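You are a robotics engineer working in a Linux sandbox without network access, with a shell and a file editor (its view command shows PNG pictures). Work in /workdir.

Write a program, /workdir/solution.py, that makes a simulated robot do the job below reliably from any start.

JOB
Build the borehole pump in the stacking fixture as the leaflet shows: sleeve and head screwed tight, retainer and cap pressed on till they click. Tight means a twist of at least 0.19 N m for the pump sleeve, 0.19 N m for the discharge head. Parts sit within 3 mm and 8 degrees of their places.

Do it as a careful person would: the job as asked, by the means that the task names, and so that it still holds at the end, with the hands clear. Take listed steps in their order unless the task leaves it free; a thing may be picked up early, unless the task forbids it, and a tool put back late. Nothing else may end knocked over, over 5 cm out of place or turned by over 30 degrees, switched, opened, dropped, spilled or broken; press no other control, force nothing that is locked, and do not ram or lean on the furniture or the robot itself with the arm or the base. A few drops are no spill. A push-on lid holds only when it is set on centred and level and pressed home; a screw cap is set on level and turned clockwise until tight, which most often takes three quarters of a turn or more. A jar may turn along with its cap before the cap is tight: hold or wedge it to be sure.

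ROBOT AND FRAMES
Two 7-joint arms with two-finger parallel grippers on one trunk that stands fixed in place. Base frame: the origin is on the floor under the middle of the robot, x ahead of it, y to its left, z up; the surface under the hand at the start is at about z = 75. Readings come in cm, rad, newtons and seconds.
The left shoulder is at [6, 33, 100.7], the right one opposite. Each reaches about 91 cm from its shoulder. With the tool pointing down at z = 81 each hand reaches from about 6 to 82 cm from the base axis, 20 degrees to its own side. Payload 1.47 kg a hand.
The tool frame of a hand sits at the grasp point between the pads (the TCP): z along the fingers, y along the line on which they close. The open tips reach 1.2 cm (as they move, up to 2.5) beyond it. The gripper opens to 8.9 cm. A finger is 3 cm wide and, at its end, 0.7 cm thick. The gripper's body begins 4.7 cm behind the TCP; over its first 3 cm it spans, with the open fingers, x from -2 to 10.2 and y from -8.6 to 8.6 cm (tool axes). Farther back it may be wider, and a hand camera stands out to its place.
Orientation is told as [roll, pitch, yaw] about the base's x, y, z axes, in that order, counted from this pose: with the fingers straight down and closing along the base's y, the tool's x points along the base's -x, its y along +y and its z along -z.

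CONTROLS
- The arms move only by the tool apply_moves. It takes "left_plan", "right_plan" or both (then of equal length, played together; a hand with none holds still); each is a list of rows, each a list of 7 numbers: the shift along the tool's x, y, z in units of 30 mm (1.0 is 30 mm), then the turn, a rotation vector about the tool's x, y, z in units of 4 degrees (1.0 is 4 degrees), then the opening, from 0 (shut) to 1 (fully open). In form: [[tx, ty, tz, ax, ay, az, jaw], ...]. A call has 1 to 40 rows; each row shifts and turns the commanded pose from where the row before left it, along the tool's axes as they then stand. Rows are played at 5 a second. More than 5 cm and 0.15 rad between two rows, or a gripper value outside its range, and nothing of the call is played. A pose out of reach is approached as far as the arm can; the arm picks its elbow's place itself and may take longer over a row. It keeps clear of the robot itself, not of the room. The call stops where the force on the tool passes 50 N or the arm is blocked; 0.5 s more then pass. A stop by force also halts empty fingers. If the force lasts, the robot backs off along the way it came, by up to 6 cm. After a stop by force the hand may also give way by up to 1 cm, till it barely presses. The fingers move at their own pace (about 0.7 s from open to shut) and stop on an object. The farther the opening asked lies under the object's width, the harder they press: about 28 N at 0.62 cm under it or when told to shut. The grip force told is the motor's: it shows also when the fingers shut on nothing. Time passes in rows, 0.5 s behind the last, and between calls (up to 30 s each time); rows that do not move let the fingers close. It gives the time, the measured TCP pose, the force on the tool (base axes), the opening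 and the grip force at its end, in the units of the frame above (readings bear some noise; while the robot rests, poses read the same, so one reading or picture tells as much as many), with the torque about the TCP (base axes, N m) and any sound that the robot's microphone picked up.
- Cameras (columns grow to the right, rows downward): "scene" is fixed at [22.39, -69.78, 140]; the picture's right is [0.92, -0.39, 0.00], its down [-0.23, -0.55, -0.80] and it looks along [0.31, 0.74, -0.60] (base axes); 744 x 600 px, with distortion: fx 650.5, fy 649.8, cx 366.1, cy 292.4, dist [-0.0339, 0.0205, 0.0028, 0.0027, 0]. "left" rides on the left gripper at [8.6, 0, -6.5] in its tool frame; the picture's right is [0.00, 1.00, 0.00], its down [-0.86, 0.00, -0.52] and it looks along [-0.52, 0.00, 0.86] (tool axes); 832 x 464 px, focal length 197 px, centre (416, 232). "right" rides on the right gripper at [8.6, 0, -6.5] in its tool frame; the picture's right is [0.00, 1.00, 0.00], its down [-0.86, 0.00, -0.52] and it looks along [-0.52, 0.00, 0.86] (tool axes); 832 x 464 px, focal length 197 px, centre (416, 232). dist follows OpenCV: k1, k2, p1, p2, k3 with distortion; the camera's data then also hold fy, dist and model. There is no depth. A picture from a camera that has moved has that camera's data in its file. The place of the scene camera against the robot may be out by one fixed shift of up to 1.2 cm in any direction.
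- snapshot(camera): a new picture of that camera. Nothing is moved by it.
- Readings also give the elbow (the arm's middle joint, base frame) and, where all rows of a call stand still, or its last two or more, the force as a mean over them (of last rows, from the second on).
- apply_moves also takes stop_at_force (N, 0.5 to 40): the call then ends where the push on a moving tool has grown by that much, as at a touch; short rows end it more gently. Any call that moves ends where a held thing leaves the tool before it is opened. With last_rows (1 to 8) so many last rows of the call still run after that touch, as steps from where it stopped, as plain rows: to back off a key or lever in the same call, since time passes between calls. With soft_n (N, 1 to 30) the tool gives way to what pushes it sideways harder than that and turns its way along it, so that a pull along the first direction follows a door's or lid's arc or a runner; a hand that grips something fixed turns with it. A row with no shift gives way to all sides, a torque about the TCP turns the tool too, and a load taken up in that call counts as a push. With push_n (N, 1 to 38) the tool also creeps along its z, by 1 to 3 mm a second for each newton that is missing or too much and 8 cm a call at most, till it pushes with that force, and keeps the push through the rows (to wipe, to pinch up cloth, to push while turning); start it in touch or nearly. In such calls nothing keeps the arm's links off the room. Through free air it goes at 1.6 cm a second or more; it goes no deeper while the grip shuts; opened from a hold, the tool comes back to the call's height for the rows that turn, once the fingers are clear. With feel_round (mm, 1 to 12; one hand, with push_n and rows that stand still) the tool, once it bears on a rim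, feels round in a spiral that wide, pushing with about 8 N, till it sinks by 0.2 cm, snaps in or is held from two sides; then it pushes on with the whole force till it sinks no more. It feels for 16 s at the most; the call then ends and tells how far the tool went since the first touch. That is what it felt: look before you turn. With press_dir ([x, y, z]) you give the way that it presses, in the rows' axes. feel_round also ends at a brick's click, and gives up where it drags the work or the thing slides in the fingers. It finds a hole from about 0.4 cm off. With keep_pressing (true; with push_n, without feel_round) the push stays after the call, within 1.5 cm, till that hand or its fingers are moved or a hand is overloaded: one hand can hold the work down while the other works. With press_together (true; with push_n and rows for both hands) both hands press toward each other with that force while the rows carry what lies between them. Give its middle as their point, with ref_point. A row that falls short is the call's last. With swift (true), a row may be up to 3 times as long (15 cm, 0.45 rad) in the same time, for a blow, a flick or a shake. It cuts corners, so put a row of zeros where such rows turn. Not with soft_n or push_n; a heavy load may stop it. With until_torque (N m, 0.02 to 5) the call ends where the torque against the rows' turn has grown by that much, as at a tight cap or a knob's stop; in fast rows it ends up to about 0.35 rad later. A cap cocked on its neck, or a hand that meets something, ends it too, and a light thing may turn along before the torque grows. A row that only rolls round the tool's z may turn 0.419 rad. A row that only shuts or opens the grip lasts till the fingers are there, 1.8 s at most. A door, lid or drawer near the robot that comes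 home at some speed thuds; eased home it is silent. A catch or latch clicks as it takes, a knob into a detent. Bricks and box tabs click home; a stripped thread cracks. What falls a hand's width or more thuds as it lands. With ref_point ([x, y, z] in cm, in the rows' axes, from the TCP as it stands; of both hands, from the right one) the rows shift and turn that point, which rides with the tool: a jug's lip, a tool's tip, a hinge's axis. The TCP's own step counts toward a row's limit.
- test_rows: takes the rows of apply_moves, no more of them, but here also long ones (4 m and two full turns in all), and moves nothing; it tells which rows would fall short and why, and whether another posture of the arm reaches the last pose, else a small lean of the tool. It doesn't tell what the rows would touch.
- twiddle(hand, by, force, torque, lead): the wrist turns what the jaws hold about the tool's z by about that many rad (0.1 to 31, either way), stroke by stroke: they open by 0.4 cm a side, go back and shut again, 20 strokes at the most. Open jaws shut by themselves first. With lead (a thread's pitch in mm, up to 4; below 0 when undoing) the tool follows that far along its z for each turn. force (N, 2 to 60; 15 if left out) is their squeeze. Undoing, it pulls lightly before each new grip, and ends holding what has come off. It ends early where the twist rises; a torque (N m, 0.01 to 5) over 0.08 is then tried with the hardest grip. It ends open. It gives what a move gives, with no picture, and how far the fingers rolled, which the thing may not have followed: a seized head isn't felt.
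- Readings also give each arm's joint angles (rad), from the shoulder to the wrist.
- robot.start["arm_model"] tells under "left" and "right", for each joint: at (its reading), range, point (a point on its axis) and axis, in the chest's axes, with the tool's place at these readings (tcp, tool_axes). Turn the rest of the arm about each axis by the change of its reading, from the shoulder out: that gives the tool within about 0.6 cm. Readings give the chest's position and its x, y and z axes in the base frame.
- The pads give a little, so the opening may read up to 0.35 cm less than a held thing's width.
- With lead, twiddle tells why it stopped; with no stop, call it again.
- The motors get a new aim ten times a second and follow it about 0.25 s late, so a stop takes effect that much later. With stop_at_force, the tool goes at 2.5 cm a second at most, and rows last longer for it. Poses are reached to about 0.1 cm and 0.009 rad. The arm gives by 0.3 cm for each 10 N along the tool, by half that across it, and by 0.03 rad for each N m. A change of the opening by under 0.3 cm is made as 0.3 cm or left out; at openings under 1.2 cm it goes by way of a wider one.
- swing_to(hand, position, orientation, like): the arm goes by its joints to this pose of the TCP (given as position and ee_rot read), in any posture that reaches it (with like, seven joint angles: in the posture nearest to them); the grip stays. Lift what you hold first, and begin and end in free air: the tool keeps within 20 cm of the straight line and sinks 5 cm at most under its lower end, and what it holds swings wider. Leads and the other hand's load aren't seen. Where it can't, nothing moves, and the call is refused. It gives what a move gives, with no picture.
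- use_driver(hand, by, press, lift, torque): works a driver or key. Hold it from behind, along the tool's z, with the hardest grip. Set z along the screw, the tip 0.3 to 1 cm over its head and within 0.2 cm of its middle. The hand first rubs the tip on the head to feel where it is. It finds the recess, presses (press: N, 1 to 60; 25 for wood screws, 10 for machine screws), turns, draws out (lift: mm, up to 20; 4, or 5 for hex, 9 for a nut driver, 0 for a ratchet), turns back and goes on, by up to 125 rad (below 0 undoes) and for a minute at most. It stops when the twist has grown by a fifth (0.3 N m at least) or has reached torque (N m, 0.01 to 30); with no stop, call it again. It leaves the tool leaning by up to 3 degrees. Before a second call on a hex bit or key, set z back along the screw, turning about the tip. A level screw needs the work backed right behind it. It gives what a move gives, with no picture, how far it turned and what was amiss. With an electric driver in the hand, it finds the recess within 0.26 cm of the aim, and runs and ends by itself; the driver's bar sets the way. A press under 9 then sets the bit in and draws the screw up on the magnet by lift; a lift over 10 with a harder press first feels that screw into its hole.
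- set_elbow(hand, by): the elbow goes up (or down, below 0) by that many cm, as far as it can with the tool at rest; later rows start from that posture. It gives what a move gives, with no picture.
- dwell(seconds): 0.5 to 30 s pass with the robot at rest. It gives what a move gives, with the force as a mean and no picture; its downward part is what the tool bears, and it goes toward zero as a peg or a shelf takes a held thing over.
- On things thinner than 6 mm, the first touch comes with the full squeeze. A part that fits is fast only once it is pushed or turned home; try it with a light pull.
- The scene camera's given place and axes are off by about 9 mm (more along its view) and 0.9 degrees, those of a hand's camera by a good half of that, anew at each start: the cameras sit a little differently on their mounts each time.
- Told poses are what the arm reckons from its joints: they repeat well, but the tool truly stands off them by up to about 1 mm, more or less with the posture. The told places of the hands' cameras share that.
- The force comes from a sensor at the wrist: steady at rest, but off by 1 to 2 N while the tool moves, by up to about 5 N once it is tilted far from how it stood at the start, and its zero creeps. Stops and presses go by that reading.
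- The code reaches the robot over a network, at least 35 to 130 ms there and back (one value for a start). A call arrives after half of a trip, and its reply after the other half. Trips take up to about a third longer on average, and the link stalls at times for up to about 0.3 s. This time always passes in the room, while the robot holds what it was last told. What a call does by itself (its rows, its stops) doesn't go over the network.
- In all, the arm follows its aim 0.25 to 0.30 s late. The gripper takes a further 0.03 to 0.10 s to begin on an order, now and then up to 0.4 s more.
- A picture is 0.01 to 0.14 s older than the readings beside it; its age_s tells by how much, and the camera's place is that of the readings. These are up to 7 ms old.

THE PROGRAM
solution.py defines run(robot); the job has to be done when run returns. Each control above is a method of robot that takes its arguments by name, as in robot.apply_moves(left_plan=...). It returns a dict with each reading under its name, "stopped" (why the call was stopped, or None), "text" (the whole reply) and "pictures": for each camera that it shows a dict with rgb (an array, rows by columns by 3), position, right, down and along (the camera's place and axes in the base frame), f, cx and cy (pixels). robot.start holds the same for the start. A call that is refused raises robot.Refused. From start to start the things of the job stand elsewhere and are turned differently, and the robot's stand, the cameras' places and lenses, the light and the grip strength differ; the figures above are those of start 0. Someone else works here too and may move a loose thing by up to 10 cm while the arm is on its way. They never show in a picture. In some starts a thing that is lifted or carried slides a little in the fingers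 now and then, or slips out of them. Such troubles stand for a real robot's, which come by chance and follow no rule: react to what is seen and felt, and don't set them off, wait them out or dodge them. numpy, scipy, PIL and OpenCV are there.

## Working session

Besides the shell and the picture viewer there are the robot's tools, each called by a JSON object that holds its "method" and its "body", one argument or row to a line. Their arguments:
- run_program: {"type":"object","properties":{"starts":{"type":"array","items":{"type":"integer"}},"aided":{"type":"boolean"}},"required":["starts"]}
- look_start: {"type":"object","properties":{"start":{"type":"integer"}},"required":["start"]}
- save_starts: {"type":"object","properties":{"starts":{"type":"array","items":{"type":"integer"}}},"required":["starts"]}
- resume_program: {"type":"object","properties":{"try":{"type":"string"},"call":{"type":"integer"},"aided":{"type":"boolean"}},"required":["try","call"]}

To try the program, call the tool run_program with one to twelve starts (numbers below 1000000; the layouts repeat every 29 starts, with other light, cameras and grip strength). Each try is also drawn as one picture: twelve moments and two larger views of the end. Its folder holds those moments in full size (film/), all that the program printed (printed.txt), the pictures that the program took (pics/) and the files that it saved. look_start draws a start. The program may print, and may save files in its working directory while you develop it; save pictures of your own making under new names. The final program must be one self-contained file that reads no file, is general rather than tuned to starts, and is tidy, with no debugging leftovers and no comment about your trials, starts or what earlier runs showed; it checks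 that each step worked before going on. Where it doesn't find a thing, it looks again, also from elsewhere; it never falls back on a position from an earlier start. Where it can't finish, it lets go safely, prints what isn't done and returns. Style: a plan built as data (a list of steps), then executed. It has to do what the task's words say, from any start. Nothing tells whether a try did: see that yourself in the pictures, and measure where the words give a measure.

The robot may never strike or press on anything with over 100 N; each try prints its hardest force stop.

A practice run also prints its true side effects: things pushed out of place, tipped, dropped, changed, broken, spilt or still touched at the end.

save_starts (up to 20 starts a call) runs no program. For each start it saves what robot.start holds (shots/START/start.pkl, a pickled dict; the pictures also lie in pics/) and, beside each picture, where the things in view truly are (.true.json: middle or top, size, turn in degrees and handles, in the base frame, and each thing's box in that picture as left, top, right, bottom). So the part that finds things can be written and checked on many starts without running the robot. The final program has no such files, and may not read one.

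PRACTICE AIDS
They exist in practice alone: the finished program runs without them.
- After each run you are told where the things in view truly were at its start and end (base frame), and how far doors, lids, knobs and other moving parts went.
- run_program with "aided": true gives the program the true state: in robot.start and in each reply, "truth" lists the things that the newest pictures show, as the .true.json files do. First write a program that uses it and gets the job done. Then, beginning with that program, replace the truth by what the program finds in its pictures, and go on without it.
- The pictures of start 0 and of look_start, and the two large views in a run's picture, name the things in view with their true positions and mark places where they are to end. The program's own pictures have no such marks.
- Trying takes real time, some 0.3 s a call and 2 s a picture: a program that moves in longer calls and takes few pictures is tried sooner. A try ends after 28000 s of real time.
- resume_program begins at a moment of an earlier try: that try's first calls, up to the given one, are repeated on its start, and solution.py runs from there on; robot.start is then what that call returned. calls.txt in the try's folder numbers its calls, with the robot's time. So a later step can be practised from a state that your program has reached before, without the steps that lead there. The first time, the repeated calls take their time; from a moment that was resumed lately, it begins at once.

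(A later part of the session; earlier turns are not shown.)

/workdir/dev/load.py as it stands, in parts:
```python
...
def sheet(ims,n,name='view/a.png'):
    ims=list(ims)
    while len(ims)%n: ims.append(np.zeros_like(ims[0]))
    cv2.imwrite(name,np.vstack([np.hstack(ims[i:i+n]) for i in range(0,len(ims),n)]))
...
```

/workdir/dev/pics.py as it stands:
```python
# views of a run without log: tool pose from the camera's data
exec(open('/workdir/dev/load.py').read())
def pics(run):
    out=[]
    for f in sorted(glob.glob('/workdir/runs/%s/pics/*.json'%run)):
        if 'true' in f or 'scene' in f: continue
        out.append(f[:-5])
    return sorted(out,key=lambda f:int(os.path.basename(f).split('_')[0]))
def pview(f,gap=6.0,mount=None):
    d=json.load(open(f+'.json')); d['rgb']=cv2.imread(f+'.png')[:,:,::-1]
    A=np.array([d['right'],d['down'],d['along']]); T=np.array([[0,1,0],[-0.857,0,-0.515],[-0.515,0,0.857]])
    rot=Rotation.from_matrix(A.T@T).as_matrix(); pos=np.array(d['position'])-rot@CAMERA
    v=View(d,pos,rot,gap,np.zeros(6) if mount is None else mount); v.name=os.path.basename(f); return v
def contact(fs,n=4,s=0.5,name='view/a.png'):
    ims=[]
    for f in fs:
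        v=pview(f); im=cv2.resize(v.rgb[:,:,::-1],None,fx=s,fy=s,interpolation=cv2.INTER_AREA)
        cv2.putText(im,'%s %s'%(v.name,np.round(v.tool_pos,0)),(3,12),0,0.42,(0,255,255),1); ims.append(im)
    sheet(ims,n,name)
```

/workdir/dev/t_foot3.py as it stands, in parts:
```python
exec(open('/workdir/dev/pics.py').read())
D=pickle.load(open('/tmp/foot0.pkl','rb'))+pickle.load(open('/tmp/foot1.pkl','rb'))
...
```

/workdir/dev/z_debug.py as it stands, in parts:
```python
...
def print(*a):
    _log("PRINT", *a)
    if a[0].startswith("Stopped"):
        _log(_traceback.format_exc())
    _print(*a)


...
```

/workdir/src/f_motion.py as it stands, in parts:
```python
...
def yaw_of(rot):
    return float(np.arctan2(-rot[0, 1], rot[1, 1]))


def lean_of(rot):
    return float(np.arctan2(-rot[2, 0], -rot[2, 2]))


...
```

```bash
cd /workdir; cat > /tmp/a.py <<'E'
exec(open('/workdir/dev/pics.py').read())
ims=[]
for s in range(156,166):
    im=cv2.imread('runs/034_start%d/film.png'%s)[600:1000,70:570]; im=cv2.resize(im,None,fx=0.74,fy=0.74,interpolation=cv2.INTER_AREA); cv2.putText(im,str(s),(3,16),0,0.6,(0,255,255),2); ims.append(im)
im=cv2.imread('runs/034_start159/film.png')[600:1000,640:1280]; im=cv2.resize(im,(370,296),interpolation=cv2.INTER_AREA); ims.append(im)
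f=sorted(glob.glob('runs/034_start159/film/*'))[-1]; print(f); ims.append(cv2.resize(cv2.imread(f),(370,296),interpolation=cv2.INTER_AREA))
sheet(ims,4,'view/end034.png')
fs=pics('034_start160')
for f in fs[-42:]:
    v=pview(f); print(v.name,np.round(v.tool_pos,1),'lean %.2f yaw %.0f'%(lean_of(v.tool_rot),np.degrees(yaw_of(v.tool_rot))))
E
python3 /tmp/a.py; tail -100 runs/034_start160/calls.txt | awk '{printf "%s:%s:%s ",$1,$2,substr($4,1,4)}'
```

```text
runs/034_start159/film/11_854s.png
267_left [42.9  0.1 96.5] lean -0.26 yaw 135
269_left [29.  29.  84.3] lean -0.51 yaw 60
272_left [29.  29.1 78. ] lean -0.51 yaw 60
276_left [39.6  2.  97.2] lean -0.52 yaw 150
283_left [42.6  0.3 96.8] lean -0.51 yaw 150
287_right [ 30.1 -36.9  84.3] lean -0.26 yaw 30
290_right [ 30.  -37.   80.8] lean -0.26 yaw 30
295_right [ 32.2 -16.5  84.8] lean -0.26 yaw -75
302_left [ 32.1 -16.2  83.8] lean 0.00 yaw 115
305_left [ 32.1 -16.2  80.3] lean 0.00 yaw 115
310_left [50.6 24.6 95.3] lean 0.01 yaw 165
316_left [54.  23.7 92.2] lean 0.00 yaw 165
319_left [ 32.1 -16.2  84.3] lean -0.00 yaw 120
326_left [53.6 23.6 92.3] lean -0.99 yaw -162
329_left [53.5 23.6 85.2] lean -0.99 yaw -162
333_left [27.   8.5 82. ] lean 0.58 yaw 105
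341_right [25.4 15.3 84.2] lean 0.27 yaw -76
344_right [25.4 15.1 77.9] lean 0.28 yaw -76
348_right [26.2 -4.3 88.9] lean -1.29 yaw -75
354_right [26.3 -4.1 92. ] lean 0.01 yaw -122
357_right [26.2 -4.  85.6] lean 0.01 yaw -122
361_right [26.2 -4.  92. ] lean 0.01 yaw -122
363_right [ 41.   -2.6 104.6] lean 0.02 yaw -135
375_right [ 32.  -16.2  83.8] lean 0.00 yaw -143
378_right [ 32.2 -16.2  80.4] lean 0.00 yaw -143
382_right [ 40.8  -2.5 101.1] lean 0.01 yaw -135
395_right [ 22.4 -31.6  84.3] lean -0.74 yaw -60
398_right [ 22.5 -31.6  80.5] lean -0.74 yaw -60
415_left [ 22.3 -29.7  84.4] lean -0.51 yaw 45
418_left [ 22.4 -29.6  80.7] lean -0.51 yaw 45
422_left [25.3 11.5 84.8] lean -0.52 yaw -150
430_right [25.9 12.  83.9] lean 0.00 yaw -114
433_right [26.1 11.9 80.1] lean 0.00 yaw -114
438_right [ 40.6  -2.6 104.2] lean 0.00 yaw -135
444_right [ 43.1  -0.2 102.5] lean 0.01 yaw -135
446_right [ 40.4  -2.6 102.7] lean -0.20 yaw -139
448_right [ 42.3 -24.4  83.9] lean -0.00 yaw -165
451_right [ 42.2 -24.4  78.2] lean -0.00 yaw -165
455_right [ 40.6  -2.7 102.8] lean -0.00 yaw -135
468_right [ 50.7 -38.8  83.7] lean -0.00 yaw -180
472_right [ 50.8 -38.8  77.6] lean -0.00 yaw -180
476_right [ 40.8  -2.5 102.7] lean -0.00 yaw -135
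339:776.2:appl 340:777.5:appl 341:778.5:appl 342:779.6:appl 343:783.0:appl 344:847.0:twid 345:868.6:twid 346:869.9:appl 347:871.1:appl 348:880.2:appl 349:880.3:snap 350:881.3:appl 351:883.8:appl 352:883.9:snap 353:885.5:appl 354:887.6:appl 355:888.5:appl 356:903.0:appl 357:909.7:appl 358:915.5:appl 359:921.5:appl 360:927.0:appl 361:933.0:appl 362:938.9:appl 363:944.7:appl 364:951.5:appl 365:954.9:swin 366:961.1:appl 367:961.2:snap 368:962.3:appl 369:964.7:appl 370:964.8:snap 371:966.4:appl 372:967.9:appl 373:974.3:appl 374:974.4:snap 375:976.2:appl 376:979.2:appl 377:980.5:appl 378:981.7:appl 379:985.8:appl 380:987.5:swin 381:992.2:appl 382:992.4:snap 383:993.4:appl 384:995.9:appl 385:996.0:snap 386:997.6:appl 387:999.0:appl 388:1002.8:appl 389:1002.9:snap 390:1005.0:appl 391:1006.2:appl 392:1011.1:appl 393:1012.4:appl 394:1013.6:appl 395:1013.7:snap 396:1015.6:appl 397:1015.7:snap 398:1019.1:appl 399:1019.2:snap 400:1020.2:appl 401:1023.5:appl 402:1023.6:snap 403:1025.2:appl 404:1026.7:appl 405:1030.2:appl 406:1030.2:snap 407:1032.3:appl 408:1033.6:appl 409:1034.7:appl 410:1035.7:appl 411:1039.3:appl 412:1040.5:appl 413:1041.8:appl 414:1043.2:appl 415:1044.5:appl 416:1047.1:appl 417:1048.7:appl 418:1053.4:appl 419:1053.5:snap 420:1054.5:appl 421:1057.9:appl 422:1058.0:snap 423:1059.6:appl 424:1061.0:appl 425:1065.6:appl 426:1065.8:snap 427:1067.5:appl 428:1068.8:appl 429:1069.8:appl 430:1070.9:appl 431:1074.2:appl 432:1075.5:appl 433:1076.7:appl 434:1078.3:appl 435:1079.5:appl 436:1082.3:appl 437:1083.8:appl 438:1088.0:appl 
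```

View /workdir/view/end034.png

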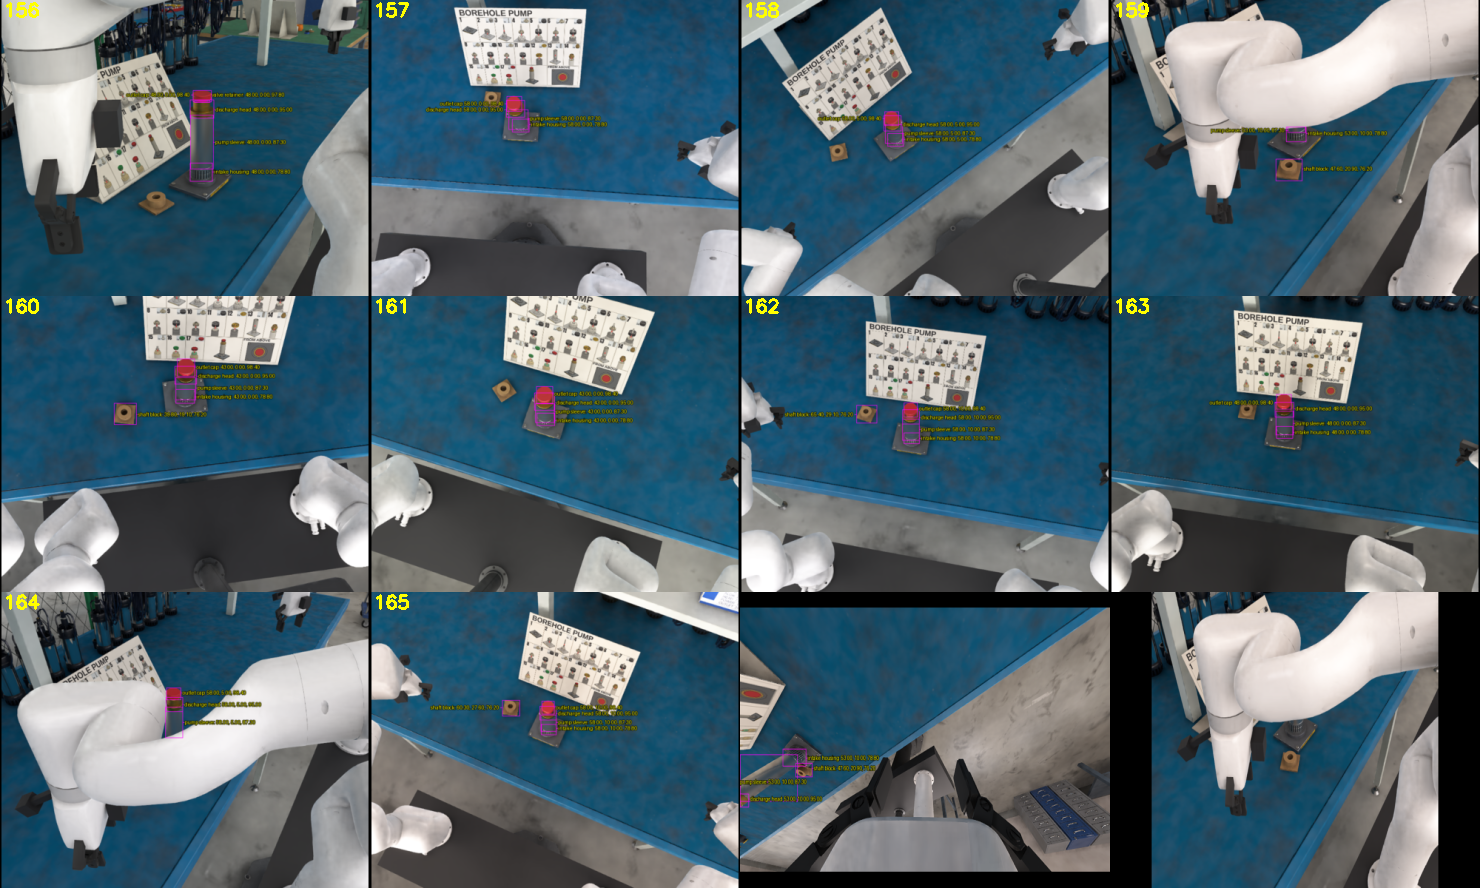

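```bash
cd /workdir; cmp solution.py /tmp/final_v3.py && echo same; wc -l solution.py; ls runs | tail -12; ls runs/034_start159 runs/034_start159/film; ls runs/034_start159/pics | tail -12; tail -15 runs/034_start159/calls.txt; cat runs/034_start159/printed.txt | tail -20
```

```text
same
2174 solution.py
033_start154
033_start155
034_start156
034_start157
034_start158
034_start159
034_start160
034_start161
034_start162
034_start163
034_start164
034_start165
runs/034_start159:
calls.txt
film
film.png
pics
printed.txt
solution.py

runs/034_start159/film:
00_0s.png
01_33s.png
02_69s.png
03_108s.png
04_137s.png
05_177s.png
06_222s.png
07_281s.png
08_349s.png
09_484s.png
10_705s.png
11_854s.png
389_right.json
389_right.png
393_right.json
393_right.png
397_right.json
397_right.png
409_right.json
409_right.png
412_right.json
412_right.png
417_right.json
417_right.png
367 826.7 s apply_moves
368 828.0 s apply_moves
369 832.6 s apply_moves
370 832.7 s snapshot
371 834.4 s apply_moves
372 835.6 s apply_moves
373 836.5 s apply_moves
374 840.1 s apply_moves
375 841.3 s apply_moves
376 842.5 s apply_moves
377 843.8 s apply_moves
378 845.0 s apply_moves
379 847.5 s apply_moves
380 848.9 s apply_moves
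381 853.6 s apply_moves
Setback: the retainer slipped out of the fingers.
The pump is built.
```

```bash
cd /workdir; cat src/j_handler.py
```

```text
# ---------------------------------------------------------------- picking up and setting down

RELEASES = (0.79, 0.58, -1.05, 1.05, -0.79, -1.3, 1.3, -1.57, 1.57)    # leans of the tool when it has turned a part
QUARTER = np.radians(92)                                               # the most that one grasp turns a part
CROSSWISE = (-1.3, -1.57, 1.3, -1.05, 1.05, 1.57, 0.79)                # leans that take a lying shaft to its seat


def pose_for(load, spot, spin, tilt=0.0):
    """The tool's pose that holds its load over a spot, upright or tilted so that the tool leans less."""
    rot = turn(spin * UP) @ load.rot.T
    rot = rot @ turn([0, np.sign(lean_of(rot)) * tilt, 0])
    held = Part(load.kind, rot @ load.pos, rot @ load.rot)
    short = held.spot[2] + 0.15 - lowest(np.zeros(3), rot, hand_boxes(held.width)[len(HAND_BODY):])
    return spot - held.spot + max(short, 0) * (spot[2] < BENCH_Z + 0.5) * UP, rot


def squared(load):
    """A load as the pads set it: with its axis midway between them."""
    axis = load.rot[:, 2]
    rot = turn(np.cross(axis, axis * [1, 0, 1])) @ load.rot
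    return Part(load.kind, load.pos * [1, 0, 1], rot)


def release_tilt(load):
    """The least tilt at which the hand can let its load go on the bench, so that it rights itself or lies."""
    rights = 0.75 * np.arctan2(load.size.outline[0, 0], load.size.height / 2)
    for tilt in [*np.arange(0, rights, 0.05), *np.radians(load.size.rests[1:])]:
        if lowest(*pose_for(load, BENCH_Z * UP, 0.0, tilt), HAND_BODY) > BENCH_Z + 0.45:
            return tilt
    return np.pi


def righting(part):
    """The tilt to which one grasp can bring a part, and the leans against its axis that do so."""
    goal = max(0.0, part.tilt - QUARTER)
    goal = np.pi / 2 if goal > 1.1 else goal
    return goal, Step.leans if part.upright else [np.sign(lean) * (goal + abs(lean)) for lean in RELEASES]


class Handler(Scout):
    """Takes parts up and stands them down."""

    def base(self, hand, step):
        """The place on the bench over which a step is done."""
        if not step.on_bench:
            return self.axis[hand]
        if not self.bench.parts(step.onto):
            raise Setback("the %s has been moved" % step.onto)
        return self.bench.parts(step.onto)[0].pos

    def placing(self, hand, load, spot, rise, spins=SPINS, tilt=0.0):
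        """The best spin with which the hand can lower its load onto a spot from this height, or None."""
        around, stack = self.bench.surroundings(), self.bench.stack()
        fingers = hand_boxes((load.size.width if tilt == 0 and load.rot[2, 2] < -0.7 else load.size.band[0]) + 2)
        in_fixture = np.linalg.norm((spot - self.bench.fixture.pos)[:2]) < 2
        boxes, cramped = np.vstack([fingers, load.boxes()]) if tilt else fingers, None
        poses = {spin: pose_for(load, spot, spin, tilt) for spin in spins}
        for spin in sorted(spins, key=lambda spin: abs(hand.chain.twist(*poses[spin]) - np.pi)):
            pos, rot = poses[spin]
            if all(hand.reaches(pos + up * UP, rot, around) for up in (rise, 0)):
                room = min(headroom(pos, rot, boxes, around),
                           4 * headroom(pos, rot, HAND_BODY if in_fixture else boxes, stack))
                if room > 1.2:
                    return spin
                if room > 0.4 and cramped is None:
                    cramped = spin
        return cramped

    def choose(self, parts, leans, serves, ease=0.2):
        """The best hand, part and grip for a grasp that serves its purpose, or None."""
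        options, verdicts = [], {}
        for part in parts:
            for rank, lean in enumerate(leans):
                for grip in part.grips(lean):
                    pos, rot = part.grasp(*grip)
                    if rot[2, 2] > -0.2 or lowest(pos, rot, HAND_BODY) < BENCH_Z + 0.45:
                        continue
                    for hand in self.hands:
                        across = max(0.0, hand.chain.side * (self.bench.fixture.pos[1] - pos[1]))
                        failed = sum(np.linalg.norm(rotvec_of(rot.T @ old)) < 0.5 for old in part.tried)
                        cost = 2 * rank + 3 * grip[2] + across / 6 + abs(hand.chain.twist(pos, rot) - np.pi) \
                            + (hand is not self.active) + 3 * failed
                        options.append((cost, hand, part, grip, pos, rot))
        options.sort(key=lambda option: option[0])
        obstacles = {part: self.bench.obstacles(part) for part in parts}
        for margin in (1.2, 0.6, 0.1):
            for _, hand, part, grip, pos, rot in options:
                if verdicts.get((hand, grip[1:])) is False \
                        or headroom(pos, rot, hand_boxes(part.width + 2), obstacles[part]) < margin \
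                        or not all(hand.reaches(pos + up * UP, rot, obstacles[part], ease) for up in (0, 8)):
                    continue
                verdicts[hand, grip[1:]] = serves(hand, Part(part.kind, (part.pos - pos) @ rot, rot.T @ part.rot))
                if verdicts[hand, grip[1:]]:
                    return hand, part, grip
        return None

    def choose_for(self, step, parts, ease=0.2):
        """The best grasp that takes one of these parts straight to its seat, or None."""
        def serves(hand, load):
            seat = self.base(hand, step) + step.seat * UP
            return self.placing(hand, load, seat, step.entry + 2 - step.seat) is not None

        return self.choose([part for part in parts if part.upright], step.leans, serves, ease) \
            or self.choose([part for part in parts if part.lying and part.kind == "shaft"], CROSSWISE, serves, ease)

    def handy(self, part, step, ease=0.23):
        """Whether a part could be taken from where it rests with reach to spare, for its step or to be stood up."""
        if part.upright or part.kind == "shaft":
            return self.choose_for(step, [part], ease) is not None
        tilt, leans = righting(part)
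        return self.choose([part], leans, lambda hand, load: release_tilt(load) < tilt + 0.1, ease) is not None

    def free_spots(self, hand, load, step, home=None):
        """Clear places of the bench where the hand can let its load go, the handy ones first: (spot, spin, tilt)."""
        middle, obstacles, tilt = self.bench.fixture.pos, self.bench.obstacles(), release_tilt(load)
        spots = middle + box_corners(np.arange(-17, 12, 2.0), np.arange(-44, 45, 2.0), [0])
        low = obstacles[obstacles[:, 2] < BENCH_Z + 22][::2, :2]
        rooms = np.array([np.linalg.norm(low - spot[:2], axis=1).min() for spot in spots])
        costs = np.linalg.norm(spots - middle - [-6, hand.chain.side * 18, 0], axis=1) - 4 * np.minimum(rooms, 11)
        best, awkward = [home] * (home is not None), []
        for index in np.argsort(costs):
            if len(best) < 50 and rooms[index] > load.size.radius + 2 \
                    and all(np.linalg.norm(spots[index] - spot) > 4.5 for spot in best + self.bench.shunned):
                best.append(spots[index])
        for spot in best:
            for spins in [SPINS] if tilt == 0 else sorted(SPINS.reshape(-1, 3), key=lambda spins: abs(
                    hand.chain.twist(*pose_for(load, spot, spins[1], tilt)) - np.pi)):
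                spin = self.placing(hand, load, spot, 8, spins, tilt)
                if spin is not None:
                    held = Part(load.kind, spot, pose_for(load, spot, spin, tilt)[1] @ load.rot)
                    if self.handy(Part.resting(load.kind, spot, tilt, held.yaw), step):
                        yield spot, spin, tilt
                    else:
                        awkward.append((spot, spin, tilt))
        yield from awkward

    def foot_key(self, hand, part):
        """How far the housing's frame has to be turned for x to face a flat of its foot."""
        target = part.pos + 0.6 * UP
        views = self.glance(hand, target, np.pi, 0.52, 0.45, (20,), 2.0) \
            or self.glance(hand, target, np.pi, 0.6, 0.35, (27,), 2.0)
        if not views:
            return 0.0
        self.confirm(part, views[0])
        return foot_angle(part, views[0])

    def pick(self, step, hand, part, grip):
        """Takes up a part, looking at it again from above and from between the fingers."""
        self.use(hand)
        key = self.foot_key(hand, part) if part.kind == "housing" and part.upright else 0.0
        hand.opening = min(part.width + 2, FULL_GAP)
        pos, rot = part.grasp(*grip)
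        part.tried.append(rot)
        rise = (max(BENCH_Z + 6.5, part.top + 1.5) - lowest(pos, rot, hand_boxes(part.width))) * UP
        self.travel(hand, pos + rise, rot)
        self.confirm(part, self.look(hand))
        pos, rot = part.grasp(*grip)
        try:
            if hand.move(pos + rise, rot) or hand.move(pos, step=0.5, rest=1, stop_at_force=8):
                raise Setback("the fingers met something on their way down to the %s" % part.kind)
            view = self.look(hand)
            self.confirm(part, view, 4)
            if part.kind == "impeller" and part.upright:
                key = bore_angle(part, view)
            self.close(hand, part)
        except Setback:
            hand.grip(part.width + 2)
            hand.move(hand.pos + rise)
            if len(part.tried) > 1 and part in self.bench.loose:
                self.bench.forget(part, dropped=True)
            raise
        if part.kind == "shaft":
            key = np.arctan2(*(hand.at_rot[:, 1] @ part.rot)[1::-1])
        self.bench.loose.remove(part)
        hand.hold(part.moved(np.r_[0, 0, 0, key * part.rot[:, 2]]))
        hand.load, hand.load_gap = squared(hand.load), hand.gap
        hand.origin, hand.errand, hand.offered = part, step, False
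        on_stack = np.linalg.norm((part.pos - self.bench.fixture.pos)[:2]) < 2
        hand.move(hand.pos + max(2.5 + part.size.play, on_stack * (self.bench.top() + 1 - part.pos[2])) * UP, step=1.0)
        if part.upright and part.size.play > 2:
            self.check_load(hand, self.look(hand), 0.7)

    def close(self, hand, part):
        """Shuts the fingers, on the shaft onto two flats, and checks their gap."""
        hand.grip(0)
        if part.kind == "shaft" and part.upright and 0.06 < hand.gap - part.width < 0.4:
            hand.grip(part.width + 1)
            hand.move(hand.pos, turn(0.35 * UP) @ hand.rot)
            hand.grip(0)
        if abs(hand.gap - part.width) > 0.35:
            raise Setback("the fingers did not close on the %s" % part.kind)

    def check_load(self, hand, view, least=0.0):
        """Takes from a view how the part sits in the fingers, if it has shifted by at least so much."""
        held, blockers = hand.held(), [self.bench.fixture] + self.bench.blockers()
        frame = dict(axes=hand.at_rot, pivot=hand.at + hand.at_rot[:, 2])
        firm, loose = (0.12, 0.06, 0.1, 0.004, 0.02, 0.004), (0.5, 0.06, 0.5, 0.004, 0.15, 0.004)
        slid = max((Part(held.kind, held.pos - drop * UP, held.rot) for drop in np.arange(0.45, held.size.play, 0.3)),
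                   key=lambda guess: evidence(guess, [view], blockers))
        cases = (held, firm, 3, 0.0), (slid, firm, 3, 0.12), (held, loose, 14, 0.27)
        fits = [(*fit(guess, [view], spreads, reach, blockers, **frame), doubt)
                for guess, spreads, reach, doubt in cases]
        fitted = max(fits, key=lambda one: one[1] - one[2])[0]
        if np.linalg.norm(fitted.pos - held.pos) >= least:
            hand.hold(fitted)

    def let_go(self, hand, clear):
        """Opens the fingers and lifts them to a height."""
        hand.load = None
        hand.grip(max(hand.gap + 1.6, hand.opening))
        hand.move(hand.pos + max(0.5, clear - lowest(hand.pos, hand.rot, hand.boxes())) * UP, step=1.5, rest=1)

    def set_down(self, hand, home=None):
        """Lets the held part go on a clear place of the bench, as upright as the grasp allows.

        Returns the height at which it seemed to be when it touched down.
        """
        step = STEP_OF[hand.load.kind] if hand.errand.on_bench else hand.errand
        for place in islice(self.free_spots(hand, hand.load, step, home), 12):
            pos, rot = pose_for(hand.load, *place)
            views = self.look_from(hand, [(pos + 4 * UP, rot)])
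            if views:
                break
        else:
            raise Setback("there is no place to put the %s" % hand.load.kind)
        self.check_load(hand, views[0])
        pos, rot = pose_for(hand.load, *place)
        spare = lowest(pos, rot, hand_boxes(hand.gap)) - BENCH_Z - 0.1
        hand.move(pos + 1.0 * UP, rot, step=1.0, rest=1)
        hand.move(pos - np.clip(spare, 0, 0.8) * UP, step=0.12, stop_at_force=5)
        held, tilt = hand.held(), place[2]
        stays = tilt == 0 or (held.lying and held.size.height > 4 * held.size.radius)
        part = Part.resting(held.kind, self.bench.on_floor(held.spot), tilt * stays, held.yaw)
        self.let_go(hand, part.top + 1.5)
        self.bench.loose.append(part)
        if not stays:
            self.bench.forget(part, dropped=True)
        return held.spot[2] - part.spot[2]

    def restand(self, step, parts):
        """Stands one of these parts on a clear place, turned toward upright. Returns whether there was a way."""
        for part in sorted(parts, key=lambda part: part.tilt):
            self.bench.shunned += [part.spot] * part.upright
            either_end = part.kind == "sleeve" and part.lying and not self.bench.sleeve_proved
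            for tilt, leans in (righting(part), (part.tilt, [part.tilt + lean for lean in Step.leans])):
                choice = self.choose([part] + [part.reversed()] * either_end, leans, lambda hand, load:
                                     release_tilt(load) < tilt + 0.1 and any(self.free_spots(hand, load, step)))
                if choice:
                    hand, chosen, grip = choice
                    part.become(chosen)
                    self.pick(step, hand, part, grip)
                    self.set_down(hand)
                    return True
        return False
```

View /workdir/runs/034_start159/film.png

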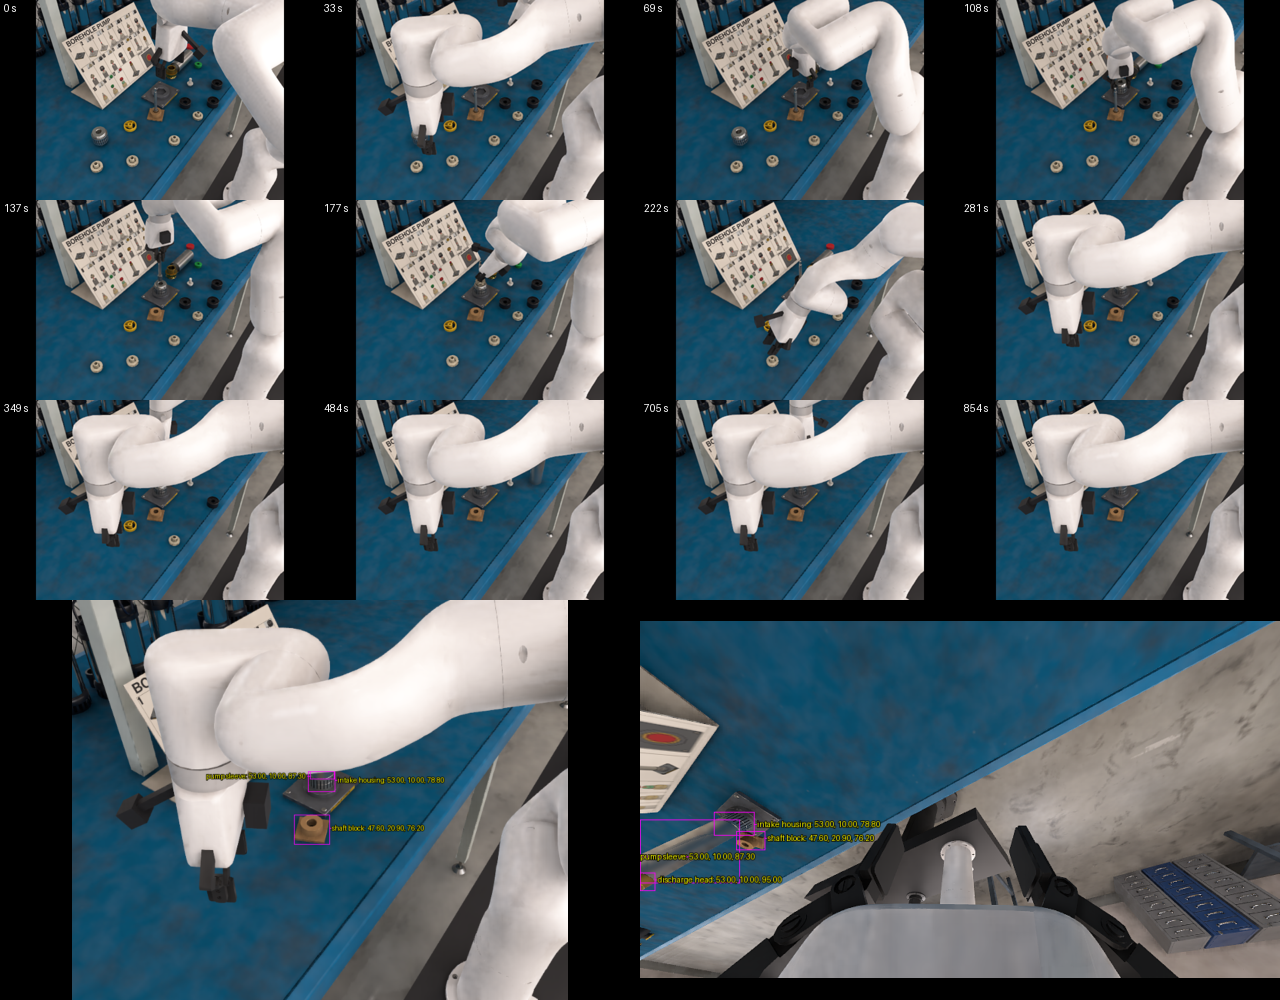

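```bash
cd /workdir; cat src/k_builder.py; cat src/a_plan.py
```

```text
# ---------------------------------------------------------------- building

SIXTH = np.pi / 3


class WayIn:
    """Weighs where the way in lies, as a change of x, y and spin, from the touches that did not find it."""

    def __init__(self, around, key, misread, centred):
        shifts = [0.0] if centred else np.arange(-0.51, 0.52, 0.03)
        spins = np.radians(np.arange(-30, 30, 1.5)) if key else [0.0]
        grid = np.stack(np.meshgrid(shifts, shifts, spins, indexing="ij"), -1)
        self.prior = (1 + (grid[..., :2] ** 2).sum(-1) / 0.14 ** 2) ** -2 \
            * sum(share / (1 + (wrap(grid[..., 2] - count * misread, SIXTH) * key / 0.08) ** 2)
                  for count, share in ((0, 1.0), (-1, 0.3), (1, 0.3), (2, 0.15)))
        self.guesses, self.key, self.centred = grid + around, key, centred
        self.misfits, self.heights = [], []

    def misfit(self, place):
        off = self.guesses - place
        return np.hypot(off[..., 0], off[..., 1]) * (not self.centred) + self.key * np.abs(wrap(off[..., 2], SIXTH))

    def note(self, aimed, touched, height):
        self.misfits.append(self.misfit(touched))
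        self.heights.append(height)
        self.prior = self.prior * (0.03 + ramp(np.minimum(self.misfit(aimed), self.misfits[-1]), 0.03, 0.11))

    def best(self):
        """The likeliest place. On a chamfer, a touch is the deeper the nearer it is to the way in."""
        misfits, heights = np.array(self.misfits), np.reshape(self.heights, (-1, 1, 1, 1))
        agreement = 0.0
        for slope in (0, 1, 2):
            floors = heights - slope * np.minimum(misfits, 0.25)
            agreement = agreement + np.prod(1 / (1 + ((floors - floors.mean(0)) / 0.08) ** 2), 0)
        weights = ndimage.gaussian_filter(self.prior * agreement, 1.0, mode="nearest")
        return self.guesses[np.unravel_index(weights.argmax(), weights.shape)]


class Builder(Handler):
    """Carries out the steps of the plan."""

    def fetch(self, step):
        """Takes up a part so that it can go to its seat; if need be it first stands it up or in a better place."""
        for _ in range(9):
            parts = self.seek(step.kind)
            if step.gauge and parts[0].upright and not self.bench.sleeve_proved:
                self.prove_sleeve(step.gauge)
                continue
            choice = self.choose_for(step, parts)
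            if choice:
                self.pick(step, *choice)
                return choice[0]
            if not (self.restand(step, parts) or self.clear_around(parts[0])):
                break
        raise Trouble("the %s cannot be taken hold of" % step.kind)

    def clear_around(self, part):
        """Moves away the nearest of the loose parts that hem this one in. Returns whether there was one to move."""
        gaps = {other: cdist(other.surface(), part.surface()).min() for other in self.bench.loose
                if other is not part and not self.bench.in_block(other)}
        near = [other for other in sorted(gaps, key=gaps.get) if gaps[other] < 7]
        return any(self.restand(STEP_OF[other.kind], [other]) for other in near)

    def prove_sleeve(self, gauge):
        """Rests the head in the standing sleeve: how deep it sinks tells which end is up."""
        hand = self.fetch(gauge)
        home = self.bench.on_floor(hand.origin.spot) if hand.origin.spot[2] < BENCH_Z + 1.5 else None
        self.insert(hand, gauge)
        height = self.height_of_load(hand)
        hand.move(hand.pos + 3 * UP, step=0.3)
        over = height - self.set_down(hand, home) - gauge.seat
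        if 0.1 < abs(over) < 0.45 and self.bench.parts(gauge.onto):
            sleeve = self.bench.parts(gauge.onto)[0]
            sleeve.become(sleeve if over > 0 else sleeve.reversed())
            self.bench.sleeve_proved = True

    def height_of_load(self, hand):
        self.check_load(hand, self.look(hand))
        return hand.held().pos[2] - BENCH_Z

    def sight_mouth(self, hand, step, view):
        """Where the axis of the part that takes the held one passes the height of entry."""
        if step.on_bench:
            self.confirm(self.bench.parts(step.onto)[0], view, blockers=[hand.held()])
        axis = self.base(hand, step)
        if not step.on_bench and step.onto != "shaft":
            built = self.bench.last(step.onto)
            target, blockers = Part(built.kind, np.r_[axis[:2], built.pos[2]], built.rot), self.bench.blockers(built)
            fitted, support = fit(target, [view], (0.1, 0.1, 0.05, 0, 0, 0), 4, blockers + [hand.held()])
            if support < 0.22 and Sighting(view, target, blockers + [hand.held()]).share > 0.3:
                raise Trouble("the %s is no longer in its place" % step.onto)
            axis = fitted.pos if support > 0.6 else axis
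        return np.r_[axis[:2], BENCH_Z + step.entry]

    def bring(self, hand, foot, spin, within=0.04):
        """Moves the held part upright to a place, till the measured pose bears that out."""
        hand.move(*pose_for(hand.load, foot, spin), step=1.0, rest=1)
        for _ in range(2):
            miss = foot - hand.held().pos
            if np.linalg.norm(miss[:2]) < within:
                break
            hand.move(hand.pos + miss, rest=1)

    def line_up(self, hand, step):
        """Brings the held part over its seat. Returns its spin and the place where it is to enter."""
        base, spins = self.base(hand, step), self.key_angle + SIXTH * np.arange(6) if step.key else SPINS
        spin = self.placing(hand, hand.load, base + step.seat * UP, step.entry + 2 - step.seat, spins)
        if spin is None:
            raise Setback("the %s cannot be brought to its seat as it is held" % step.kind)
        pos, rot = pose_for(hand.load, base + (step.entry + 1.6) * UP, spin)
        obstacles = self.obstacles(hand)
        asides = [pos + shift * heading(yaw_of(rot)) for shift in (3.5, 2.0)]
        self.travel(hand, next((aside for aside in asides if hand.reaches(aside, rot, obstacles)
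                                and headroom(aside, rot, hand.boxes(), obstacles) > 0.8), pos), rot)
        view = self.look(hand)
        self.check_load(hand, view)
        mouth = self.sight_mouth(hand, step, view)
        pos, rot = pose_for(hand.load, mouth + 1.6 * UP, spin)
        hand.play(hand.path([(np.r_[hand.pos[:2], pos[2]], hand.rot), (pos, rot)], 1.5))
        self.bring(hand, mouth + 0.5 * UP, spin)
        return spin, mouth

    def lower(self, hand, stations):
        """Lowers the held part through (foot, step) stations till it touches. Returns the foot's height."""
        offset, poses, start = hand.pos - hand.held().pos, [], (hand.pos, hand.rot)
        for foot, step in stations:
            if foot[2] + offset[2] < start[0][2]:
                poses += hand.line(start, (foot + offset, hand.rot), step)
                start = poses[-1]
        hand.play(poses, stop_at_force=6)
        return hand.held().pos[2] - BENCH_Z

    def insert(self, hand, step):
        """Lowers the held part onto its seat, feeling for the way in where it is held up."""
        spin, mouth = self.line_up(hand, step)
        hand.offered = True
        seat, change, way = np.r_[mouth[:2], BENCH_Z + step.seat], np.zeros(3), None
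        narrow = mouth - min(2.2 if step.onto == "shaft" else 0.8, step.entry - step.seat) * UP
        stations = [(narrow, 0.14), (seat + 0.8 * UP, 0.45), (seat - (step.slack + 0.6) * UP, 0.12)]
        for touch in range(24):
            height = self.lower(hand, [(foot + np.r_[change[:2], 0], pace) for foot, pace in stations])
            believed = hand.held().pos
            if abs(height - step.seat) > step.slack and touch % 6 == 0:
                height = self.height_of_load(hand)
            guided = step.onto == "shaft" and height < step.seat + 1.3 and touch > 7
            if guided or height < step.seat + step.slack:
                break
            if np.linalg.norm(hand.held().pos - believed) < 0.12:
                if way is None or height < min(way.heights) - 0.45:
                    at_key = abs(height - step.entry + 1.6 * (step.onto == "shaft")) < 0.6
                    way = WayIn(change, step.key * at_key, step.misread, at_key and step.kind == "impeller")
                way.note(change, np.r_[(hand.held().pos - mouth)[:2], change[2]], height)
                change = way.best()
            hand.move(hand.pos + 0.4 * UP)
            self.bring(hand, np.r_[mouth[:2] + change[:2], BENCH_Z + height + 0.4], spin + change[2], 0.06)
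        if not guided and abs(height - step.seat) > step.slack + 0.25 * (height < step.seat):
            hand.move(np.r_[(hand.pos + mouth - hand.held().pos)[:2], hand.pos[2]])
            hand.move(hand.pos + (step.entry + 2 - height) * UP, step=1.0)
            raise Setback("the %s does not come to rest on its seat" % step.kind)
        if step.kind == "shaft" or step.key:
            self.key_angle = spin + change[2]

    def leave(self, hand):
        """Lets the held part go on the stack and lifts the fingers clear. Returns the part."""
        part = hand.held()
        self.let_go(hand, max(self.bench.top(), part.top) + 1.5)
        return part

    def release(self, hand, step):
        """Lets the part go and checks that it sits on its seat."""
        part, seated = self.leave(hand), Part(step.kind, self.axis[hand] + step.seat * UP)
        views = [self.look(hand)]
        fitted, support = fit(seated, views, (0.15, 0.15, 0.1, 0.01, 0.01, 0), 5, self.bench.blockers())
        if not borne_out(fitted, support, views) or fitted.pos[2] > seated.pos[2] + 0.3:
            hand.lost = part
            raise Setback("the %s needs a second look" % step.kind)

    def screw(self, hand, step):
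        """Turns the part clockwise till the twist shows it to be tight, and checks that it has gone its turns."""
        part, rolled, tight = hand.held(), 0.0, False
        hand.load = None
        while not tight and rolled < 2 * THREAD:
            angle, stopped = hand.twiddle(24, torque=0.3)
            rolled, tight = rolled + max(angle, 1.0), "torque asked" in stopped
        if tight and rolled < 0.7 * THREAD:
            hand.twiddle(-rolled - 1)
        self.let_go(hand, part.top + 1.5)
        if not tight or rolled < 0.7 * THREAD:
            hand.lost = part
            raise Setback("the %s has not taken its thread" % step.kind)

    def click(self, hand, step):
        """Presses the part home with the shut fingertips till it is heard to snap in."""
        part = self.leave(hand)
        hand.grip(0)
        over = np.r_[part.middle[:2], part.top + tip_reach(0) + 0.3]
        for force in (28, 36):
            if "snap" not in hand.heard:
                hand.move(over, step=0.5, rest=1)
                hand.press(force)
        hand.move(over + 1.5 * UP, step=0.5)
        if "snap" not in hand.heard:
            hand.lost = part
            raise Setback("the %s has not clicked home" % step.kind)

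    def sight_stem(self, hand, step):
        """Where the axis of the stack passes the tip of the seated part's stem, and how far off it the tip stands."""
        built, height = self.bench.last(step.onto), self.bench.last(step.kind).top
        views = self.glance(hand, np.r_[self.axis[hand][:2], height], np.pi, 1.3, -0.2, (13, 16, 19), 1.6)
        if not views:
            raise Setback("the %s cannot be looked at" % step.kind)
        around = Part(built.kind, np.r_[self.axis[hand][:2], built.pos[2]])
        middle = np.r_[fit(around, views, (0.1, 0.1, 0.05, 0, 0, 0), 4)[0].pos[:2], height]
        return middle, fit(Part("stem tip", middle), views, (0.6, 0.6, 0, 0, 0, 0), 14)[0].pos - middle

    def straighten(self, step):
        """Checks that a seated part stands straight. If it leans, the fingers pinch its stem to the middle."""
        width, fixed = KINDS[step.kind].width, self.bench.fixed
        pos = self.bench.fixture.pos + (step.entry + 0.2 + tip_reach(width)) * UP
        hand = max(self.active, self.other(self.active),
                   key=lambda hand: hand.reaches(pos, attitude(hand.chain.bearing(pos) + np.pi), fixed, 0.23))
        middle, off = self.sight_stem(hand, step)
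        if np.linalg.norm(off) < 0.2:
            return
        hand.opening, pos[:2] = width + 3, middle[:2]
        rots = [attitude(np.arctan2(off[1], off[0]) + side * np.pi / 2 + aside)
                for aside in (0, 0.35, -0.35, 0.7, -0.7) for side in (1, -1)]
        if self.look_from(hand, ((pos + 2 * UP, rot) for rot in rots if hand.reaches(pos, rot, fixed))):
            hand.move(hand.pos + pos + 2 * UP - hand.at)
            if not hand.move(hand.pos - 2 * UP, step=0.3, rest=1, stop_at_force=6):
                hand.grip(0)
            self.let_go(hand, middle[2] + 1.5)
        raise Setback("the %s leans on its seat" % step.kind)

    def find_on_seat(self, hand, step):
        """The step's part where it stands on or over its seat, or None."""
        base, blockers = self.base(hand, step), self.bench.blockers() + [self.bench.fixture]
        ghost = Part(step.kind, base + min(step.entry, step.seat + 2) * UP)
        views = [self.look(hand)] + self.glances(hand, ghost, 0.8)
        fits = [fit(Part(step.kind, base + height * UP), views, (0.15, 0.15, 0.2, 0.04, 0.04, 0), 3, blockers)
                for height in np.arange(step.seat - step.sinks, step.entry + 0.3, 0.45)]
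        part, support = max(fits, key=lambda one: evidence(one[0], views, blockers))
        return part if borne_out(part, support, views) else None

    def recover(self, hand):
        """Finds out where a part has got to that has left the fingers. Returns whether its step is done."""
        lost, step = hand.lost, hand.errand
        hand.opening = lost.size.radius * 2 + 1
        self.let_go(hand, max(lost.top + 1.5, BENCH_Z + lost.size.height + 3))
        part = None
        if np.linalg.norm(lost.pos - hand.origin.pos) < 4.5:
            part, support = self.bench.sight(hand.origin, [self.look(hand)])
            part = part if support > 0.6 else None
        seated = False
        if part is None and step.kind == lost.kind and (not step.on_bench or self.bench.parts(step.onto)) \
                and np.linalg.norm((lost.pos - self.base(hand, step))[:2]) < (15 if hand.offered else 4.5):
            part = self.find_on_seat(hand, step)
            seated = part is not None and step.finish == "release" and not step.on_bench \
                and part.pos[2] < BENCH_Z + step.seat + 0.35
        hand.lost = None
        if part is None:
            self.bench.loose.append(lost)
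            self.bench.forget(lost, dropped=True)
        elif not seated:
            self.bench.loose.append(part)
        return seated

    def make_room(self):
        """Before the stack grows, finds all the parts and moves away those that it would hem in."""
        for kind in sorted(set(self.missing())):
            self.scour(kind)
        bench = self.bench
        for part in [part for part in bench.loose if part.kind not in ("housing", "shaft")]:
            step, distance = STEP_OF[part.kind], np.linalg.norm((part.middle - bench.fixture.pos)[:2])
            if part in bench.loose and distance < (19 if part.lying else 15):
                bench.built = [Part(done.kind, bench.fixture.pos + done.seat * UP) for done in PLAN[:PLAN.index(step)]]
                hemmed = part.lying or not self.handy(part, step)
                bench.built = []
                if hemmed:
                    self.restand(step, [part])

    def build(self, step):
        """One attempt at a step, after clearing up what the attempt before has left."""
        if self.active.lost is not None and self.recover(self.active):
            return
        if self.active.load is not None:
            self.set_down(self.active)
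        if not self.bench.built:
            self.make_room()
        hand = self.fetch(step)
        hand.heard = ""
        self.insert(hand, step)
        getattr(self, step.finish)(hand, step)

    def persist(self, attempts, action, *arguments):
        """Makes attempts at an action till it has worked. Returns whether it has."""
        for _ in range(attempts):
            try:
                action(*arguments)
                return True
            except (Setback, self.robot.Refused) as setback:
                print("Setback: %s." % setback)
        return False

    def carry_out(self, step):
        if not self.persist(12, self.build, step):
            raise Trouble("the %s could not be fitted" % step.kind)
        self.bench.built.append(Part(step.kind, self.bench.fixture.pos + (step.seat - step.sinks) * UP))
        if step.wobbles:
            self.persist(5, self.straighten, step)

    def stand_clear(self):
        """Puts down what is still held, and takes the hand away from the work."""
        if self.active.load is not None:
            self.set_down(self.active)
        self.active.opening = FULL_GAP
        self.park(self.active)


def run(robot):
    builder, done = Builder(robot), 0
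    try:
        if not builder.persist(3, builder.survey):
            raise Trouble("the bench could not be looked over")
        for step in PLAN:
            builder.carry_out(step)
            done += 1
        print("The pump is built.")
    except Exception as trouble:
        print("Stopped: %s. Not fitted: %s." % (trouble, ", ".join(step.kind for step in PLAN[done:])))
    if not builder.persist(4, builder.stand_clear):
        print("The %s hand could not be taken away from the work." % builder.active.name)


# ---------------------------------------------------------------- the plan

@dataclass(frozen=True)
class Step:
    """One step of the leaflet. Heights are those of the part's foot over the bench."""
    kind: str
    onto: str                  # the part that it is lined up with
    entry: float               # where it first meets that part
    seat: float                # where it comes to rest
    slack: float = 0.3         # how far from its seat it may seem to stand
    finish: str = "release"    # or "screw" or "click"
    sinks: float = 0.0         # how much farther that takes it
    key: float = 0.0           # for a hexagon: its misfit for each rad that it is turned amiss
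    misread: float = 0.0       # the angle by which that hexagon may be mistaken
    leans: tuple = (0.0, -0.26, -0.52, -0.75, 0.26, 0.52)    # of the tool against the part's axis, the best first
    gauge: object = None       # a dry fit that tells which end of the part is its top
    on_bench: bool = False     # done on a part that stands loose
    wobbles: bool = False      # its stem can stay leaning when it is on its seat


STAGE_FLOOR, STAGE_HEIGHT, SHAFT_TIP = 6.6, 2.4, 17.8
PAST_SHAFT = (-0.6, -0.68, 0.6, -0.78)    # leans that let the bare shaft pass beside the gripper
STRAIGHT = (0.0,)
THREAD = 18.7                             # how far a threaded part turns till it is tight

# On the thread in the sleeve's top the head rests a little over this seat; in the other end it sinks under it.
HEAD_IN_SLEEVE = Step("head", "sleeve", 13.4, 12.12, 0.65, leans=STRAIGHT, on_bench=True)


def stage(number):
    """An impeller on the shaft's hexagon, and a diffuser over it."""
    seat = STAGE_FLOOR + number * STAGE_HEIGHT
    leans = PAST_SHAFT if number < 2 else Step.leans
    return [Step("impeller", "shaft", SHAFT_TIP, seat, key=0.8, leans=leans),
            Step("diffuser", "shaft", SHAFT_TIP, seat, leans=leans)]


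PLAN = [
    Step("housing", "fixture", 2.2, 1.0, 0.45, key=2.0, misread=np.radians(15)),
    Step("shaft", "housing", 6.6, 4.0, 0.9),
    *stage(0), *stage(1), *stage(2), *stage(3),
    Step("bearing", "shaft", SHAFT_TIP, 16.2),
    Step("sleeve", "bearing", 17.5, 6.15, 0.35, "screw", 0.55, leans=STRAIGHT, gauge=HEAD_IN_SLEEVE),
    Step("head", "sleeve", 19.0, 17.95, 0.35, "screw", 0.45, leans=STRAIGHT),
    Step("poppet", "head", 22.5, 19.6, 1.0, leans=(0.0, -0.26, 0.26), wobbles=True),
    Step("retainer", "head", 22.9, 21.97, 0.25, "click", 0.1, leans=STRAIGHT),
    Step("cap", "retainer", 23.65, 22.9, 0.22, "click", 0.2, leans=STRAIGHT),
]
STEP_OF = {step.kind: step for step in PLAN}    # the last step for each kind of part
```

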